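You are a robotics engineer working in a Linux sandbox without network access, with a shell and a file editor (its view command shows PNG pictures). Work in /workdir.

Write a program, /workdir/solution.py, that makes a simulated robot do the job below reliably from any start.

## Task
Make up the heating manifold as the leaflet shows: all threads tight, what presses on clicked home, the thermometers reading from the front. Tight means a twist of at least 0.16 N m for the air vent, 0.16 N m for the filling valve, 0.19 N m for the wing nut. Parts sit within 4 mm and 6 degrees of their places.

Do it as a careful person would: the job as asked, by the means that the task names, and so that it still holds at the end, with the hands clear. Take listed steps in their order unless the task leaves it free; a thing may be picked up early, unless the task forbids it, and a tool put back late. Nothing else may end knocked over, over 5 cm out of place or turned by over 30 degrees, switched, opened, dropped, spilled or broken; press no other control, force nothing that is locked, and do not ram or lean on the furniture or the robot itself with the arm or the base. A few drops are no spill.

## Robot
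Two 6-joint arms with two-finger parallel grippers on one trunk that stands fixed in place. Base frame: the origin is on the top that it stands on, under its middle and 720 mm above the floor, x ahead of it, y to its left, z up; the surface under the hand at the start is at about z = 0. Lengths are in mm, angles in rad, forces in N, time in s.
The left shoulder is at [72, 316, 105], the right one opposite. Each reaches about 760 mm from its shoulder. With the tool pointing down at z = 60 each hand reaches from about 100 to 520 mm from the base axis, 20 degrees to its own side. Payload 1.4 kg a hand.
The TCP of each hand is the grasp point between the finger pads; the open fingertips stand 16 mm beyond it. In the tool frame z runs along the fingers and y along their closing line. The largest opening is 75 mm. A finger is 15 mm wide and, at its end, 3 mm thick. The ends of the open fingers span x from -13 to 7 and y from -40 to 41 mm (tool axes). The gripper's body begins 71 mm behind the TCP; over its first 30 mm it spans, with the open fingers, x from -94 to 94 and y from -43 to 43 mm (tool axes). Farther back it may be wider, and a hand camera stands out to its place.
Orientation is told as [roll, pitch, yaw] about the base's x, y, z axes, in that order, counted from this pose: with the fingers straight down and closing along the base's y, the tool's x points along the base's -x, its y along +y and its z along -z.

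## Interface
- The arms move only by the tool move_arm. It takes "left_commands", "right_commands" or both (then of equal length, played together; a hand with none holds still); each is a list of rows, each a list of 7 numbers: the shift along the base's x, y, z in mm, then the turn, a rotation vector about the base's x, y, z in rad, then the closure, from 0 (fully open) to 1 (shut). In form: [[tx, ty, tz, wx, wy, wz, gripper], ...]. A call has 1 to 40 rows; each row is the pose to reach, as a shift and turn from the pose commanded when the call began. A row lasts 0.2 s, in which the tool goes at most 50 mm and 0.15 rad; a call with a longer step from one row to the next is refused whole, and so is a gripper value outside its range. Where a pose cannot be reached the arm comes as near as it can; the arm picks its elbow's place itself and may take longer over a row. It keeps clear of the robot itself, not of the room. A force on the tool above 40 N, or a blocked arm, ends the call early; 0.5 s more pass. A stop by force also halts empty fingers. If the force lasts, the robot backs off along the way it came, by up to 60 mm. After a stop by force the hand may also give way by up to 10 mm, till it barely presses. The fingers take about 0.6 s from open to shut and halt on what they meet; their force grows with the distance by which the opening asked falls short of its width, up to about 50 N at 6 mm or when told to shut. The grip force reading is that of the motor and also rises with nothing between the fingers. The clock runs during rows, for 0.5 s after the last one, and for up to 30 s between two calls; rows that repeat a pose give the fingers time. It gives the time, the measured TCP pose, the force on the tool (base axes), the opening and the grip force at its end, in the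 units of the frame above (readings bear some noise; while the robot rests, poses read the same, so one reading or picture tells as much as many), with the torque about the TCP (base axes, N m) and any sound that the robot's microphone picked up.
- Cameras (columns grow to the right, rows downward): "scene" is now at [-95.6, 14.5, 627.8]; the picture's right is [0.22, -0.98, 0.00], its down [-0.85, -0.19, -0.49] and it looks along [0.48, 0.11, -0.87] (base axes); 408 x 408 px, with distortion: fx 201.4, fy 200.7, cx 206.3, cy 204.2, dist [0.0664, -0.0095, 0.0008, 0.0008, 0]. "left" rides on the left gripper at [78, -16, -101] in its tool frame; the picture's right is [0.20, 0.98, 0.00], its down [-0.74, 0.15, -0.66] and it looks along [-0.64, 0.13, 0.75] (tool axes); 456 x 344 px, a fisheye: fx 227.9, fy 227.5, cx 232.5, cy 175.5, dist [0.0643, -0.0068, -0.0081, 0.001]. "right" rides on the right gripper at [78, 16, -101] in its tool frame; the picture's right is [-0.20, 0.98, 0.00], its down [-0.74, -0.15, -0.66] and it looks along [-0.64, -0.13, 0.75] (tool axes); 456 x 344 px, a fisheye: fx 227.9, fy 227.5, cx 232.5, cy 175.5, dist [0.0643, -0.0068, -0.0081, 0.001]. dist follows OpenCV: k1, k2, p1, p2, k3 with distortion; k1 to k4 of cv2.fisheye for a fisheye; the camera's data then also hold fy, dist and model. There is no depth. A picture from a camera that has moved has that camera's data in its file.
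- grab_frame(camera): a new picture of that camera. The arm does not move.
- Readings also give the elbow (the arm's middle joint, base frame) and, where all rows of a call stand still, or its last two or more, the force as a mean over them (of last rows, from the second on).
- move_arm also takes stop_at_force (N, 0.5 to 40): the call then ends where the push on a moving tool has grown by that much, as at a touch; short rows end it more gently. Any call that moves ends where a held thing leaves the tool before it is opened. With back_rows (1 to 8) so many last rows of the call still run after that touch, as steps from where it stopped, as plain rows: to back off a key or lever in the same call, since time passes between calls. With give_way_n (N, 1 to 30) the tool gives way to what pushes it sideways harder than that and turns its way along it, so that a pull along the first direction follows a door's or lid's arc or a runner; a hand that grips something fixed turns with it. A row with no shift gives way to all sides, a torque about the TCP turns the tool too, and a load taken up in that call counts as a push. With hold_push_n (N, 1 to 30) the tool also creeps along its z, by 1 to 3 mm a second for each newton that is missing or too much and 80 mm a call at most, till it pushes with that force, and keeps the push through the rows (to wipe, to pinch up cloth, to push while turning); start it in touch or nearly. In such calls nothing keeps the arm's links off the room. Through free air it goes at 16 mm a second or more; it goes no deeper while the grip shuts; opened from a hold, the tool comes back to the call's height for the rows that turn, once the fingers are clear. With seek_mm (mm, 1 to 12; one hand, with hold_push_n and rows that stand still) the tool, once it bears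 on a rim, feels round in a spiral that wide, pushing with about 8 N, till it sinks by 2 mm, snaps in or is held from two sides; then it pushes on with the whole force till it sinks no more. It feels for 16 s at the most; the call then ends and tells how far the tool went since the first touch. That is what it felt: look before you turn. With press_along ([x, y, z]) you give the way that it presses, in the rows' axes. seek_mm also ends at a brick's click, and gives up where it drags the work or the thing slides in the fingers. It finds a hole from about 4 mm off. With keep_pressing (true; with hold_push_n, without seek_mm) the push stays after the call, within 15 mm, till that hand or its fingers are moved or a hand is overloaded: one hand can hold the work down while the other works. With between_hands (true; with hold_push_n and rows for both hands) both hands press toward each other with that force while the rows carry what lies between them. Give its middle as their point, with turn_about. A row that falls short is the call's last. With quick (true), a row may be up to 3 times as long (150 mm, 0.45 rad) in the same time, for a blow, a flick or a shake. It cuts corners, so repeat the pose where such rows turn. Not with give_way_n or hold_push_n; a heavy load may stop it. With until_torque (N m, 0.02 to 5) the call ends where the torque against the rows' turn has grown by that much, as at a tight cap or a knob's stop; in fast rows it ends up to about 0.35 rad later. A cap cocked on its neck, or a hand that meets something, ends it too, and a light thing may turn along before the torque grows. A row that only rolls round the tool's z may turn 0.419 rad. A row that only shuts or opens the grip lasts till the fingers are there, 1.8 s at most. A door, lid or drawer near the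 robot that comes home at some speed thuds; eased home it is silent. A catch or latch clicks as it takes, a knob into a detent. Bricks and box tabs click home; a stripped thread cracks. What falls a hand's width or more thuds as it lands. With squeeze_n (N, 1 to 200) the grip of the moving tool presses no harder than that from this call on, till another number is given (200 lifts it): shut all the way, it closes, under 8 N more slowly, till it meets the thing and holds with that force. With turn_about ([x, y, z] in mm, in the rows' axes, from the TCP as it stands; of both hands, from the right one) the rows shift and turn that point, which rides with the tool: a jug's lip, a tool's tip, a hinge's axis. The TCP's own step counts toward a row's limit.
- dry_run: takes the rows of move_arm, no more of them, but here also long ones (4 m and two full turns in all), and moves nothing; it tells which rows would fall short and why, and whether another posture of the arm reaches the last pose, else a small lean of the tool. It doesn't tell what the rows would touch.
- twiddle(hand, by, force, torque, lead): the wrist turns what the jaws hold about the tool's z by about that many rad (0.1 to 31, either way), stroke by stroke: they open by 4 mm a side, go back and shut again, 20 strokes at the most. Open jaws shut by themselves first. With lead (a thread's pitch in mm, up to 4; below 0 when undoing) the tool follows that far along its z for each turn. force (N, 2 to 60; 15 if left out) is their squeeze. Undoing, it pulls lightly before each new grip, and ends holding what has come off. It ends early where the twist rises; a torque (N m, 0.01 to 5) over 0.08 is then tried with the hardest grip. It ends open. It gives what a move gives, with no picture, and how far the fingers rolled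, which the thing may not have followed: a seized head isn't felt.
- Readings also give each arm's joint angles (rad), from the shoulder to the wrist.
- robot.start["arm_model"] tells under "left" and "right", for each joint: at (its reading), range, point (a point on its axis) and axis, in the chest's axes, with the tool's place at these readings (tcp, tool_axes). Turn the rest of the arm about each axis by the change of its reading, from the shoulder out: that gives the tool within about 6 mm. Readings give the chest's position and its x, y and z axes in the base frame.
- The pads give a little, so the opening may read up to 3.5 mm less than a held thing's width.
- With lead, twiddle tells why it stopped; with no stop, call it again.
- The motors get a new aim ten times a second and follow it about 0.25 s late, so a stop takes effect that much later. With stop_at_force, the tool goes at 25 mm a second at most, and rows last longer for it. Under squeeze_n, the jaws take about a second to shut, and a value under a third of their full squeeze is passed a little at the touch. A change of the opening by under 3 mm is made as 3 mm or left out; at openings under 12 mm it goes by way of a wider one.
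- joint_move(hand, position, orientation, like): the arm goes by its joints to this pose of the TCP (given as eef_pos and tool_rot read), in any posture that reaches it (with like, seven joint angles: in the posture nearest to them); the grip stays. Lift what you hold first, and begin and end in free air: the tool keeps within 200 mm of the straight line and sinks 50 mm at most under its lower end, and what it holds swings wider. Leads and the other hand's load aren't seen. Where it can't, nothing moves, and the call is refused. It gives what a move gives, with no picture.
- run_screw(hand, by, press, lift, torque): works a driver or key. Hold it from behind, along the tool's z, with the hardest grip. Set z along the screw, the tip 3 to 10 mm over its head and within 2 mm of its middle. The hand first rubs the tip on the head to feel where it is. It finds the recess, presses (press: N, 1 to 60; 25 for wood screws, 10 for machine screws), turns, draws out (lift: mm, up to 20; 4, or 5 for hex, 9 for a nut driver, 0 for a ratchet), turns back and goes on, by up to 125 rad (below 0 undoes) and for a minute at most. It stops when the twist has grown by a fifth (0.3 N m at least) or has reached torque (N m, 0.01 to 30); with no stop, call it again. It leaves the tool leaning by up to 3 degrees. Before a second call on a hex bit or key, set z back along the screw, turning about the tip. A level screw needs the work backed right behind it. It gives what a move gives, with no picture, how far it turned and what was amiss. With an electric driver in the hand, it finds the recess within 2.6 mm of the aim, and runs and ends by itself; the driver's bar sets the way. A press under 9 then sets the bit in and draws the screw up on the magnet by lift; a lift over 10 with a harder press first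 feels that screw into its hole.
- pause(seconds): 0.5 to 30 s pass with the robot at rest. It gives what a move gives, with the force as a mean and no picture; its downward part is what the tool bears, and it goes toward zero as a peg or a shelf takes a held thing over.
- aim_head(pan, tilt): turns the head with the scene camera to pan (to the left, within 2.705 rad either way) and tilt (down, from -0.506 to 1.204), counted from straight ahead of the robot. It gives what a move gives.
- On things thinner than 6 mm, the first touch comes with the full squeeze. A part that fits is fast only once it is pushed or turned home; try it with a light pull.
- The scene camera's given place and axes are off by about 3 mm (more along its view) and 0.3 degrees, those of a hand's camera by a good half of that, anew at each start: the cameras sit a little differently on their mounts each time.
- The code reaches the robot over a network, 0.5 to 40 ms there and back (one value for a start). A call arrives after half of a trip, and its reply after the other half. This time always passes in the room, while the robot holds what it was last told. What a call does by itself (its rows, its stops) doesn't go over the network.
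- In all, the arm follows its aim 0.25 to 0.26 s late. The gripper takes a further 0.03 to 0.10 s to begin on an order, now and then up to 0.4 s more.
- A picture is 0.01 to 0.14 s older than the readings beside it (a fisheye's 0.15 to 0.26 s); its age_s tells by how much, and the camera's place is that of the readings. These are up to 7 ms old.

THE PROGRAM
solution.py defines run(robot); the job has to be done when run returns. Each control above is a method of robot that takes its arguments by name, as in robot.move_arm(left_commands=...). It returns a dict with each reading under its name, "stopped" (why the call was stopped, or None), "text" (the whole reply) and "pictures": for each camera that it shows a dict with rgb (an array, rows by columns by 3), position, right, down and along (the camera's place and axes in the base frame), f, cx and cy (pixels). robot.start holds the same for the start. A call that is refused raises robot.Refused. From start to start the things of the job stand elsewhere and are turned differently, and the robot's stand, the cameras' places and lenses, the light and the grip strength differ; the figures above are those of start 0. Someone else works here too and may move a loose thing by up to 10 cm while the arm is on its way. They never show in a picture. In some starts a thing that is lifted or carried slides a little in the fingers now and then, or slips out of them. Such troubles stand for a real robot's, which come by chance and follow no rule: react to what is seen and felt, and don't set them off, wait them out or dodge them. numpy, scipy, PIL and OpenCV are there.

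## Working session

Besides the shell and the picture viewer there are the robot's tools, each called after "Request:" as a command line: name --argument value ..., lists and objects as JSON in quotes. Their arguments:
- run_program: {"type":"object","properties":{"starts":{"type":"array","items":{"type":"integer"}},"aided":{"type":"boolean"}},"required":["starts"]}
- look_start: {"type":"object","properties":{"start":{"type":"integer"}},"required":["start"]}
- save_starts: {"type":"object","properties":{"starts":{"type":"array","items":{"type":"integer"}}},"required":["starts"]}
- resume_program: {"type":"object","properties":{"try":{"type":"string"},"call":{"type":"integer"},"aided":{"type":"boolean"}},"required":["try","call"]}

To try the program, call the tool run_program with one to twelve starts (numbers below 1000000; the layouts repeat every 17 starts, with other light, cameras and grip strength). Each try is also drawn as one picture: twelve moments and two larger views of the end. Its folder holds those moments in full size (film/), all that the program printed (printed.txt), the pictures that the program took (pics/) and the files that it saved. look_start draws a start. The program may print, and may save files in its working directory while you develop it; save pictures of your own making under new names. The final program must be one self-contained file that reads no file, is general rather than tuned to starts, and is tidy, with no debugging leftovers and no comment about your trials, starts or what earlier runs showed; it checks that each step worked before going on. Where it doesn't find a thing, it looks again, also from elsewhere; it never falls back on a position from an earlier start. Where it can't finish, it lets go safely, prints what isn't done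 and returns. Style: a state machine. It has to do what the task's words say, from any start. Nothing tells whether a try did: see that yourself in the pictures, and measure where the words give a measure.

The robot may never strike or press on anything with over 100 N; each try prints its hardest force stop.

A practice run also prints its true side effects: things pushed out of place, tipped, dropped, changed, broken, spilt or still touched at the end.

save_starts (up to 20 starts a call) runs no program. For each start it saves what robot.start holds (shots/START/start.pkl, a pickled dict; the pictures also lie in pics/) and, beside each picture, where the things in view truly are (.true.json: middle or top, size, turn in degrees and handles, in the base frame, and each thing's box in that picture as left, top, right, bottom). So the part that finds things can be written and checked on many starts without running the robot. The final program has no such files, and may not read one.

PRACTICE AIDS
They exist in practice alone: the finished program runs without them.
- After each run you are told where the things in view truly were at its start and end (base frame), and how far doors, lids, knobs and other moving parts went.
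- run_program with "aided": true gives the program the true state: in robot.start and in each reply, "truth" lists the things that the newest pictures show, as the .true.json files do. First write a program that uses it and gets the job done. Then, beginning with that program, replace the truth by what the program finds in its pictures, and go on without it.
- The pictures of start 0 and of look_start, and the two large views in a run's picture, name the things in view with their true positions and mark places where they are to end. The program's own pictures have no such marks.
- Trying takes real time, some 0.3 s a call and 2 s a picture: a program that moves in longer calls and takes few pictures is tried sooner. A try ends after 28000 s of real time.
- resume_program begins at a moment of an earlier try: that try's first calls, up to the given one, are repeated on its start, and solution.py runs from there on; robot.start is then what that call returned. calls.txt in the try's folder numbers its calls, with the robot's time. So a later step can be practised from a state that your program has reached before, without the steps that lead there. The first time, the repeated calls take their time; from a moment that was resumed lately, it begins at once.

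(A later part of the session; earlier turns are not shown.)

```bash
cd /workdir && for s in 62 57; do echo "=== $s"; grep -E "TESTS|DROP|LOST|forms|HELD PROPER|PLAN|TROUBLE|EXCEPTION" runs/021_start$s/log.txt | cut -c1-260; done
```

```text
=== 62
 268 152 TESTS ['actuator 1', np.str_('red thermometer'), np.str_('left clamp'), np.str_('blue thermometer'), np.str_('red bar'), np.str_('filling valve'), np.str_('control unit')]
 268 201 PLAN actuator 1 [135 -219 20.3] merit 0.953 right cost 19.852434 final False tilt 0.588
 304 210 TROUBLE the right arm has no clear way
 304 250 PLAN actuator 1 [135 -219 20.3] merit 0.953 left cost 23.453169 final False tilt 0.828
 304 257 TROUBLE the left arm has no clear way
 304 295 PLAN actuator 1 [135 -219 20.3] merit 0.953 left cost 24.881142 final False tilt 0.588
 304 302 TROUBLE the left arm has no clear way
 304 348 PLAN actuator 1 [135 -219 20.3] merit 0.953 left cost 23.835182 final False tilt 0.226
 329 357 HELD PROPER actuator drops 0
 329 357 DROP actuator forced tilt 1.67 at [135 -224 74.1]
 335 362    LOST actuator [134 -219 0] [('actuator', array([ 267., -636.,   20.]), 0.15), ('actuator', array([ 709., -433.,   20.]), 0.15), ('actuator', array([ 180., -266.,   24.]), np.float64(0.67)), ('actuator', array([ 386., -379.,   20.]), np.float64(0.64
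 335 384 PLAN actuator 1 [180 -266 24.5] merit 0.67 left cost 3.7563357 final True tilt 0.524
 345 388    forms [('actuator', np.float64(0.86), np.float64(1.7)), ('actuator upside down', np.float64(0.33), np.float64(1.8))]
 357 396 HELD PROPER actuator drops 1
 373 407    forms [('actuator', np.float64(0.87), np.float64(2.2)), ('actuator upside down', np.float64(0.45), np.float64(1.1))]
 373 407 PLAN red thermometer [512 66.7 13.1] merit 0.925 left cost 0.78279734 final True tilt 0.393
 391 418 HELD PROPER red thermometer drops 0
 391 418 DROP red thermometer forced tilt 0.065 at [510 63.9 56.1]
 396 423    LOST red thermometer [508 66 0] [('red thermometer on its face', array([548.,  38.,  13.]), np.float64(0.61))]
 396 423 PLAN red thermometer [548 37.6 13.1] merit 0.614 right cost 6.9044695 final False tilt 0.785
 409 429    forms [('red thermometer on its face', np.float64(0.77), np.float64(0.8))]
 421 435 TROUBLE the hand does not get down to the red thermometer on its face
 421 435 PLAN red thermometer [550 34.4 12] merit 0.773 left cost 7.4352603 final False tilt 0.787
 435 441    forms [('red thermometer on its face', np.float64(0.0), np.float64(1.3))]
 435 441    forms [('red thermometer on its face', np.float64(0.86), np.float64(1.6))]
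 435 441 TROUBLE the red thermometer on its face lies otherwise than thought
 435 464 PLAN red thermometer [479 62.8 11.5] merit 0.861 left cost 6.9562335 final False tilt 0.01
 447 468    forms [('red thermometer on its face', np.float64(0.96), np.float64(1.3))]
 472 484    LOST red thermometer on its face [355 275 0] [('red thermometer on its face', array([353., 272.,  13.]), np.float64(0.67))]
 472 484 PLAN red thermometer [353 272 13.1] merit 0.673 left cost 1.926846 final False tilt 0.654
 479 488    forms [('red thermometer on its face', np.float64(0.87), np.float64(0.8))]
 506 506    LOST red thermometer on its face [305 200 0] []
 506 506 NO PLAN red thermometer []
 511 512 PLAN red thermometer [315 192 20.1] merit 0.39 left cost 4.753899 final False tilt 0.916
 533 525 TROUBLE the left arm was stopped (stopped in row 19 (left hand): the held thing left the tool; the commanded pose is now the measured one)
 538 529    LOST red thermometer on edge [354 274 0] []
 538 529 NO PLAN red thermometer []
 664 638 PLAN red thermometer [442 -144 24.7] merit 0.246 right cost 5.995174 final False tilt 0.131
 672 642    forms [('red thermometer leaning', np.float64(0.0), np.float64(0.0))]
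 672 642    forms [('red thermometer leaning', np.float64(0.0), np.float64(0.0))]
 672 642 TROUBLE the red thermometer leaning is not where it was
 672 642 NO PLAN red thermometer []
 799 768 PLAN red thermometer [454 -109 24.1] merit 0.354 right cost 8.049384 final False tilt 0.131
 806 772    forms [('red thermometer on edge', np.float64(0.25), np.float64(0.1))]
 806 772    forms [('red thermometer on edge', np.float64(0.25), np.float64(0.1))]
 806 772 TROUBLE the red thermometer on edge is not where it was
 806 772 NO PLAN red thermometer []
 948 885 NO PLAN red thermometer [array([454.069, -50.153,  24.1  ])]
1116 1007 NO PLAN red thermometer [array([454.013, -50.371,  24.1  ])]
1251 1112 PLAN red thermometer [457 -57.1 24.7] merit 0.475 right cost 6.4318943 final False tilt 0.524
1255 1116    forms [('red thermometer leaning', np.float64(0.0), np.float64(0.1))]
1255 1116    forms [('red thermometer leaning', np.float64(0.0), np.float64(0.1))]
1255 1116 TROUBLE the red thermometer leaning is not where it was
1255 1116 PLAN left clamp [524 -398 8.53] merit 0.934 right cost 0.034220554 final True tilt 0.131
1269 1126 HELD PROPER clamp drops 0
1275 1129 DROP clamp forced tilt 1.15 at [454 -473 84.4]
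1280 1134    LOST clamp [444 -482 0] [('clamp', array([ 403., -606.,    9.]), np.float64(0.67)), ('clamp', array([ 488., -459.,    9.]), np.float64(0.57))]
1280 1134 PLAN left clamp [488 -459 8.53] merit 0.568 right cost 0.034220554 final True tilt 0.131
1286 1138    forms [('clamp', np.float64(0.92), np.float64(9.9)), ('clamp on its back', np.float64(0.94), np.float64(0.2))]
1286 1138 TROUBLE what was taken for the clamp is the clamp on its back
1286 1166 PLAN left clamp [478 -438 8.29] merit 0.941 right cost 10.080309 final False tilt 0.016
1293 1170    forms [('clamp', np.float64(0.78), np.float64(5.2)), ('clamp on its back', np.float64(0.86), np.float64(2.3))]
1318 1187    LOST clamp on its back [155 -500 0] [('clamp', array([ 403., -606.,    9.]), np.float64(0.67)), ('clamp on its back', array([ 153., -496.,    9.]), np.float64(0.63))]
1318 1221 PLAN left clamp [153 -496 8.53] merit 0.632 right cost 4.4832563 final False tilt 0.524
1326 1225    forms [('clamp', np.float64(0.75), np.float64(7.2)), ('clamp on its back', np.float64(0.9), np.float64(2.1)), ('clamp on its side', np.float64(0.43), np.float64(0.0))]
1356 1243    LOST clamp on its back [497 -475 0] [('clamp', array([ 403., -606.,    9.]), np.float64(0.67))]
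1356 1243 NO PLAN left clamp [array([ 402.594, -606.229,    8.525])]
1363 1247 PLAN left clamp [469 -478 8.53] merit 0.905 right cost 0.034220554 final True tilt 0.131
1371 1251    forms [('clamp', np.float64(0.95), np.float64(1.6)), ('clamp on its back', np.float64(0.8), np.float64(4.7))]
1380 1257 HELD PROPER clamp drops 1
1386 1260 DROP clamp real tilt 0.018 at [130 -549 123]
1391 1265    LOST clamp [131 -547 0] [('clamp', array([ 401., -617.,    9.]), 0.15), ('clamp on its back', array([ 415., -592.,    9.]), 0.15), ('clamp', array([ 126., -545.,    9.]), np.float64(0.69)), ('clamp on its back', array([ 149., -526.,    9.]), np.fl
1391 1275 PLAN left clamp [126 -545 8.53] merit 0.685 right cost 0.034220554 final True tilt 0.131
1399 1279    forms [('clamp', np.float64(0.72), np.float64(0.3)), ('clamp on its side', np.float64(0.78), np.float64(0.0))]
1410 1286 HELD PROPER clamp drops 2
1422 1295    forms [('clamp', np.float64(0.94), np.float64(2.4)), ('clamp on its back', np.float64(0.81), np.float64(5.4))]
1422 1295 PLAN blue thermometer [501 141 12.1] merit 0.87 left cost 0.24459141 final True tilt 0.128
1442 1307 HELD PROPER blue thermometer drops 0
1442 1307 DROP blue thermometer forced tilt 0.052 at [498 143 55]
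1447 1312    LOST blue thermometer [498 144 0] [('blue thermometer on its face', array([552., 103.,  13.]), np.float64(0.59))]
1447 1312 PLAN blue thermometer [552 103 13.1] merit 0.595 left cost 6.9090543 final False tilt 0.785
1454 1316    forms [('blue thermometer on its face', np.float64(0.71), np.float64(0.4))]
1468 1325 TROUBLE there is no room to set the blue thermometer on its face down
1484 1335    LOST blue thermometer on its face [480 350 0] [('blue thermometer on its face', array([480., 351.,  13.]), np.float64(0.52))]
1484 1335 PLAN blue thermometer [480 351 13.1] merit 0.519 left cost 1.92661 final False tilt 0.654
1492 1339    forms [('blue thermometer on its face', np.float64(0.76), np.float64(0.1))]
1516 1354    LOST blue thermometer on its face [480 175 0] []
1516 1354 NO PLAN blue thermometer []
1524 1362 PLAN blue thermometer [469 177 20.1] merit 0.567 left cost 6.766943 final False tilt 0
1534 1367    forms [('blue thermometer on edge', np.float64(0.84), np.float64(1.4))]
1555 1383    LOST blue thermometer on edge [480 175 0] [('blue thermometer on edge', array([475., 173.,  20.]), np.float64(0.63))]
1555 1383 PLAN blue thermometer [475 173 20.1] merit 0.633 left cost 4.7483654 final False tilt 0.916
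1561 1387    forms [('blue thermometer on edge', np.float64(0.87), np.float64(1.2))]
1589 1404    LOST blue thermometer on edge [355 325 0] [('blue thermometer', array([354., 319.,  13.]), np.float64(0.67))]
1589 1404 PLAN blue thermometer [354 319 13.1] merit 0.673 left cost 0.23685387 final True tilt 0.131
1594 1408    forms [('blue thermometer', np.float64(0.81), np.float64(0.6)), ('blue thermometer on its face', np.float64(0.4), np.float64(2.7))]
1603 1414 HELD PROPER blue thermometer drops 1
1606 1417 DROP blue thermometer real tilt 0.024 at [330 251 129]
1611 1422    LOST blue thermometer [327 251 0] [('blue thermometer', array([333., 252.,  13.]), np.float64(0.58))]
1611 1422 PLAN blue thermometer [333 252 13.1] merit 0.579 left cost 0.23683465 final True tilt 0.131
1614 1426    forms [('blue thermometer', np.float64(0.87), np.float64(1.1))]
1614 1426 TROUBLE the blue thermometer lies otherwise than thought
1614 1426 PLAN blue thermometer [333 251 14.2] merit 0.873 left cost 0.23825333 final True tilt 0.128
1618 1430    forms [('blue thermometer', np.float64(0.9), np.float64(1.2)), ('blue thermometer on its face', np.float64(0.37), np.float64(3.2))]
1628 1437 HELD PROPER blue thermometer drops 2
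1640 1446    forms [('blue thermometer', np.float64(0.91), np.float64(0.1))]
1640 1446 PLAN red bar [206 59.5 25.9] merit 0.629 right cost 1.6296096 final True tilt 0.262
1662 1460 HELD PROPER red bar drops 0
1665 1463 DROP red bar real tilt 0.024 at [229 74.8 145]
1671 1468    LOST red bar [228 76.1 0] [('red bar', array([243.,  71.,  26.]), np.float64(0.54))]
1671 1468 PLAN red bar [243 71.2 25.9] merit 0.538 right cost 1.6287649 final True tilt 0.262
1685 1479 HELD PROPER red bar drops 1
1699 1491 PLAN filling valve [283 303 15.2] merit 0.856 left cost 9.2517 final False tilt 0.65
1709 1497    forms [('filling valve', np.float64(0.66), np.float64(0.2))]
1720 1504 HELD PROPER filling valve drops 0
1720 1504 DROP filling valve forced tilt 1.68 at [278 305 60.3]
1726 1509    LOST filling valve [263 297 0] []
1726 1509 NO PLAN filling valve []
1732 1517 PLAN filling valve [245 389 15] merit 0.562 left cost 10.118637 final False tilt 0
1737 1521    forms [('filling valve', np.float64(0.81), np.float64(1.7))]
1748 1528 HELD PROPER filling valve drops 1
1764 1538    forms [('filling valve', np.float64(0.76), np.float64(0.3))]
=== 57
 254 141 TESTS [np.str_('blue thermometer'), np.str_('red thermometer'), np.str_('left clamp'), np.str_('red bar'), np.str_('control unit'), np.str_('actuator 1'), np.str_('filling valve')]
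 254 141 PLAN blue thermometer [436 304 13.1] merit 0.857 left cost 0.22007689 final True tilt 0.131
 289 145 TROUBLE the blue thermometer lies otherwise than thought
 289 145 PLAN blue thermometer [437 305 13.3] merit 0.857 left cost 0.21961567 final True tilt 0.127
 300 156 HELD PROPER blue thermometer drops 0
 307 159 DROP blue thermometer forced tilt 1.49 at [353 328 94.1]
 313 164    LOST blue thermometer [350 317 0] [('blue thermometer on its face', array([340., 293.,  13.]), np.float64(0.64))]
 313 170 PLAN blue thermometer [340 293 13.1] merit 0.638 left cost 1.9468422 final False tilt 0.654
 325 175    forms [('blue thermometer on its face', np.float64(0.78), np.float64(0.2))]
 355 193    LOST blue thermometer on its face [155 -100 0] []
 355 193 NO PLAN blue thermometer []
 368 221 PLAN blue thermometer [152 -100 20.1] merit 0.465 right cost 4.773862 final False tilt 0.916
 377 225    forms [('blue thermometer on edge', np.float64(0.8), np.float64(0.4))]
 415 272    LOST blue thermometer on edge [161 -59.8 0] [('blue thermometer', array([169., -58.,  13.]), np.float64(0.55))]
 415 274 PLAN blue thermometer [169 -58.2 13.1] merit 0.549 left cost 0.22384894 final True tilt 0.131
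 430 281    forms [('blue thermometer', np.float64(0.81), np.float64(0.2))]
 430 281 TROUBLE the blue thermometer lies otherwise than thought
 430 282 PLAN blue thermometer [168 -60.7 13.2] merit 0.811 left cost 0.2232205 final True tilt 0.129
 441 287    forms [('blue thermometer', np.float64(0.85), np.float64(0.6))]
 450 294 HELD PROPER blue thermometer drops 1
 457 297 DROP blue thermometer real tilt 0.019 at [355 324 126]
 462 302    LOST blue thermometer [353 324 0] [('blue thermometer on edge', array([504., 263.,  20.]), np.float64(0.61))]
 462 302 PLAN blue thermometer [504 263 20.1] merit 0.612 left cost 5.883379 final False tilt 0.916
 466 306    forms [('blue thermometer on edge', np.float64(0.86), np.float64(0.0))]
 494 324    LOST blue thermometer on edge [355 325 0] [('blue thermometer', array([353., 320.,  13.]), np.float64(0.89))]
 494 324 PLAN blue thermometer [353 320 13.1] merit 0.892 left cost 0.21904361 final True tilt 0.131
 500 328    forms [('blue thermometer', np.float64(0.85), np.float64(0.8)), ('blue thermometer on its face', np.float64(0.37), np.float64(2.8))]
 500 328 TROUBLE the blue thermometer lies otherwise than thought
 500 328 PLAN blue thermometer [354 321 13.9] merit 0.892 left cost 0.21791613 final True tilt 0.124
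 502 332    forms [('blue thermometer', np.float64(0.82), np.float64(0.1)), ('blue thermometer on its face', np.float64(0.37), np.float64(2.9))]
 513 339 HELD PROPER blue thermometer drops 2
 528 349    forms [('blue thermometer', np.float64(0.83), np.float64(0.3)), ('blue thermometer on its face', np.float64(0.35), np.float64(2.6))]
 528 349 PLAN red thermometer [417 159 13.1] merit 0.933 left cost 0.22184661 final True tilt 0.131
 545 360 HELD PROPER red thermometer drops 0
 553 363 DROP red thermometer forced tilt 1.93 at [278 -398 161]
 559 368    LOST red thermometer [267 -373 0] []
 559 368 NO PLAN red thermometer []
 580 383 PLAN red thermometer [251 -478 20.7] merit 0.418 right cost 2.2374096 final False tilt 0.131
 586 387    forms [('red thermometer leaning', np.float64(0.48), np.float64(0.3))]
 618 406    LOST red thermometer leaning [180 -525 0] [('red thermometer', array([ 190., -524.,   13.]), np.float64(0.83))]
 618 406 PLAN red thermometer [190 -524 13.1] merit 0.834 right cost 3.6432004 final True tilt 0.524
 622 410    forms [('red thermometer', np.float64(0.9), np.float64(2.2))]
 622 410 TROUBLE the red thermometer lies otherwise than thought
 622 410 PLAN red thermometer [184 -522 15.2] merit 0.896 right cost 5.767413 final True tilt 0.651
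 624 414    forms [('red thermometer', np.float64(0.97), np.float64(2.9))]
 652 426 HELD PROPER red thermometer drops 1
 661 429 DROP red thermometer real tilt 0.005 at [131 99 126]
 666 434    LOST red thermometer [126 99 0] []
 666 434 NO PLAN red thermometer []
 677 484 PLAN red thermometer [57.6 -59.2 13.1] merit 0.37 right cost 6.948371 final False tilt 0.785
 693 491    forms [('red thermometer on its face', np.float64(0.72), np.float64(2.9))]
 706 499 TROUBLE there is no room to set the red thermometer on its face down
 721 510    LOST red thermometer on its face [130 100 0] [('red thermometer on its face', array([121., 101.,  13.]), np.float64(0.4))]
 721 643 PLAN red thermometer [121 101 13.1] merit 0.403 left cost 1.9478467 final False tilt 0.654
 745 651    forms [('red thermometer on its face', np.float64(0.91), np.float64(2.7))]
 749 654 TROUBLE the left arm was stopped (it fell short)
 753 769 PLAN red thermometer [127 95.7 15.3] merit 0.914 left cost 6.530371 final False tilt 0.793
 769 774    forms [('red thermometer on its face', np.float64(0.83), np.float64(1.5))]
 780 781 TROUBLE there is no room to set the red thermometer on its face down
 798 792    LOST red thermometer on its face [330 275 0] [('red thermometer on its face', array([327., 276.,  13.]), np.float64(0.51))]
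 798 800 PLAN red thermometer [327 276 13.1] merit 0.513 left cost 1.9481869 final False tilt 0.654
 805 804    forms [('red thermometer on its face', np.float64(0.81), np.float64(0.6))]
 831 820    LOST red thermometer on its face [430 300 0] []
 831 820 NO PLAN red thermometer []
 836 824 PLAN red thermometer [437 306 20.1] merit 0.584 left cost 7.0724173 final False tilt 0.131
 843 828    forms [('red thermometer on edge', np.float64(0.85), np.float64(0.2))]
 869 847    LOST red thermometer on edge [355 325 0] [('red thermometer on edge', array([351., 321.,  20.]), np.float64(0.64))]
 869 847 PLAN red thermometer [351 321 20.1] merit 0.641 left cost 4.7836165 final False tilt 0.916
 876 851    forms [('red thermometer on edge', np.float64(0.67), np.float64(0.8))]
 902 869    LOST red thermometer on edge [355 325 0] [('red thermometer', array([353., 320.,  13.]), np.float64(0.91)), ('red thermometer leaning', array([209., 338.,  21.]), np.float64(0.15))]
 902 869 PLAN red thermometer [353 320 13.1] merit 0.908 left cost 0.21907106 final True tilt 0.131
 907 873    forms [('red thermometer', np.float64(0.94), np.float64(1.1)), ('red thermometer on its face', np.float64(0.39), np.float64(2.0))]
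 907 873 TROUBLE the red thermometer lies otherwise than thought
 907 873 PLAN red thermometer [354 322 14.1] merit 0.937 left cost 0.21829778 final True tilt 0.128
 910 877    forms [('red thermometer', np.float64(0.92), np.float64(0.1)), ('red thermometer on its face', np.float64(0.39), np.float64(1.5))]
 922 885 HELD PROPER red thermometer drops 2
 933 895    forms [('red thermometer', np.float64(0.88), np.float64(0.6)), ('red thermometer on its face', np.float64(0.44), np.float64(2.2))]
 933 895 PLAN left clamp [591 -346 8.53] merit 0.938 right cost 0.5991642 final True tilt 0.393
 951 908 HELD PROPER clamp drops 0
 959 911 DROP clamp forced tilt 1.14 at [156 -523 85.8]
 965 916    LOST clamp [144 -521 0] [('clamp', array([ 392., -466.,    9.]), 0.15), ('clamp', array([ 161., -513.,    9.]), np.float64(0.55)), ('clamp on its side', array([ 172., -662.,   10.]), np.float64(0.3))]
 965 917 PLAN left clamp [161 -513 8.53] merit 0.545 right cost 0.37935585 final True tilt 0.393
 971 921    forms [('clamp', np.float64(0.68), np.float64(6.4)), ('clamp on its back', np.float64(0.84), np.float64(3.2))]
 971 921 TROUBLE what was taken for the clamp is the clamp on its back
 971 959 PLAN left clamp [172 -662 10] merit 0.3 right cost 2.8998978 final False tilt 0
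 981 963    forms [('clamp on its side', np.float64(0.0), np.float64(0.0))]
 981 963    forms [('clamp on its side', np.float64(0.0), np.float64(0.0))]
 981 963 TROUBLE the clamp on its side is not where it was
 981 989 PLAN left clamp [168 -518 11.7] merit 0.839 right cost 7.9498405 final False tilt 0.009
 990 993    forms [('clamp', np.float64(0.71), np.float64(6.1)), ('clamp on its back', np.float64(0.92), np.float64(3.6))]
1016 1010    LOST clamp on its back [155 -525 0] [('clamp', array([ 392., -466.,    9.]), 0.15), ('clamp', array([ 150., -524.,    9.]), np.float64(0.57))]
1016 1010 PLAN left clamp [150 -524 8.53] merit 0.573 right cost 0.37935585 final True tilt 0.393
1026 1015    forms [('clamp', np.float64(0.53), np.float64(0.7)), ('clamp on its back', np.float64(0.77), np.float64(3.0))]
1026 1015 TROUBLE what was taken for the clamp is the clamp on its back
1026 1015 PLAN left clamp [154 -524 11.5] merit 0.768 right cost 5.2173924 final False tilt 0.783
1030 1019    forms [('clamp', np.float64(0.52), np.float64(3.9)), ('clamp on its back', np.float64(0.56), np.float64(2.1))]
1055 1033 TROUBLE the right arm was stopped (stopped in row 10 (right hand): the arm was blocked (forearm on something outside); the commanded pose is now the measured one)
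1082 1047    LOST clamp on its back [280 -425 0] [('clamp', array([ 392., -466.,    9.]), 0.15), ('clamp on its back', array([ 278., -429.,    9.]), np.float64(0.63))]
1082 1065 PLAN left clamp [278 -429 8.53] merit 0.627 right cost 3.447259 final False tilt 0.524
1090 1069    forms [('clamp', np.float64(0.72), np.float64(4.3)), ('clamp on its back', np.float64(0.93), np.float64(2.3))]
1127 1088    LOST clamp on its back [466 321 0] [('clamp', array([ 392., -466.,    9.]), 0.15)]
1127 1088 NO PLAN left clamp []
1144 1126 PLAN left clamp [447 313 8.53] merit 0.834 left cost 0.0 final True tilt 0
1152 1130    forms [('clamp', np.float64(0.94), np.float64(0.2)), ('clamp on its side', np.float64(0.8), np.float64(0.1))]
1162 1137 HELD PROPER clamp drops 1
1170 1141 DROP clamp real tilt 0.017 at [129 50.4 122]
1175 1146    LOST clamp [131 50.4 0] [('clamp on its back', array([422., 300.,   9.]), 0.15), ('clamp on its back', array([121.,  44.,   9.]), np.float64(0.63))]
1175 1230 PLAN left clamp [121 44 8.53] merit 0.629 left cost 10.108824 final False tilt 0
1184 1234    forms [('clamp', np.float64(0.55), np.float64(1.1)), ('clamp on its back', np.float64(0.87), np.float64(0.3))]
1184 1234 TROUBLE the clamp on its back lies otherwise than thought
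1184 1327 PLAN left clamp [129 58.3 8.86] merit 0.871 left cost 11.469452 final False tilt 0.125
1192 1331    forms [('clamp', np.float64(0.55), np.float64(0.5)), ('clamp on its back', np.float64(0.84), np.float64(0.5))]
1206 1340 TROUBLE the left arm was stopped (stopped in row 7 (left hand): the held thing left the tool; the commanded pose is now the measured one)
1211 1344    LOST clamp on its back [162 100 0] [('clamp on its back', array([422., 300.,   9.]), 0.15), ('clamp on its side', array([149.,  46.,  10.]), np.float64(0.58))]
1211 1406 PLAN left clamp [149 46.2 10] merit 0.582 left cost 2.9325416 final False tilt 0.131
1218 1410    forms [('clamp on its side', np.float64(0.49), np.float64(1.0))]
1252 1430    LOST clamp on its side [405 461 0] [('clamp on its back', array([422., 300.,   9.]), 0.15), ('clamp on its side', array([411., 456.,  10.]), np.float64(0.64))]
1252 1453 PLAN left clamp [411 456 10] merit 0.637 left cost 2.93113 final False tilt 0.131
1258 1457    forms [('clamp', np.float64(0.69), np.float64(4.7)), ('clamp on its back', np.float64(0.88), np.float64(0.2)), ('clamp on its side', np.float64(0.52), np.float64(1.0))]
1258 1457 TROUBLE what was taken for the clamp on its side is the clamp on its back
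1258 1469 PLAN left clamp [402 454 8.68] merit 0.876 left cost 5.7955003 final False tilt 0.784
1264 1473    forms [('clamp on its back', np.float64(0.85), np.float64(0.8))]
1297 1493    LOST clamp on its back [501 364 0] [('clamp on its back', array([422., 300.,   9.]), 0.15), ('clamp on its side', array([739., 385.,  10.]), np.float64(0.09))]
1297 1508 PLAN left clamp [422 300 8.53] merit 0.15 left cost 10.115797 final False tilt 0
1307 1512    forms [('clamp on its back', np.float64(0.0), np.float64(0.0))]
1307 1512    forms [('clamp', np.float64(0.98), np.float64(1.1)), ('clamp on its back', np.float64(0.4), np.float64(0.3))]
1307 1512 TROUBLE what was taken for the clamp on its back is the clamp
1307 1512 NO PLAN left clamp [array([486.711, 386.229,   7.441])]
1312 1516 NO PLAN left clamp [array([486.059, 385.877,   8.525])]
1317 1520 NO PLAN left clamp [array([485.659, 386.291,   8.525])]
1323 1524 NO PLAN left clamp [array([486.413, 386.377,   8.525])]
1328 1528 NO PLAN left clamp [array([485.745, 386.477,   8.525])]
1341 1536 NO PLAN left clamp [array([488.934, 386.528,   8.525])]
1346 1540 NO PLAN left clamp [array([488.513, 386.924,   8.525]), array([499.744, 372.225,   8.525])]
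1364 1549 NO PLAN left clamp [array([486.587, 385.26 ,   8.525]), array([503.953, 366.93 ,   8.525])]
```

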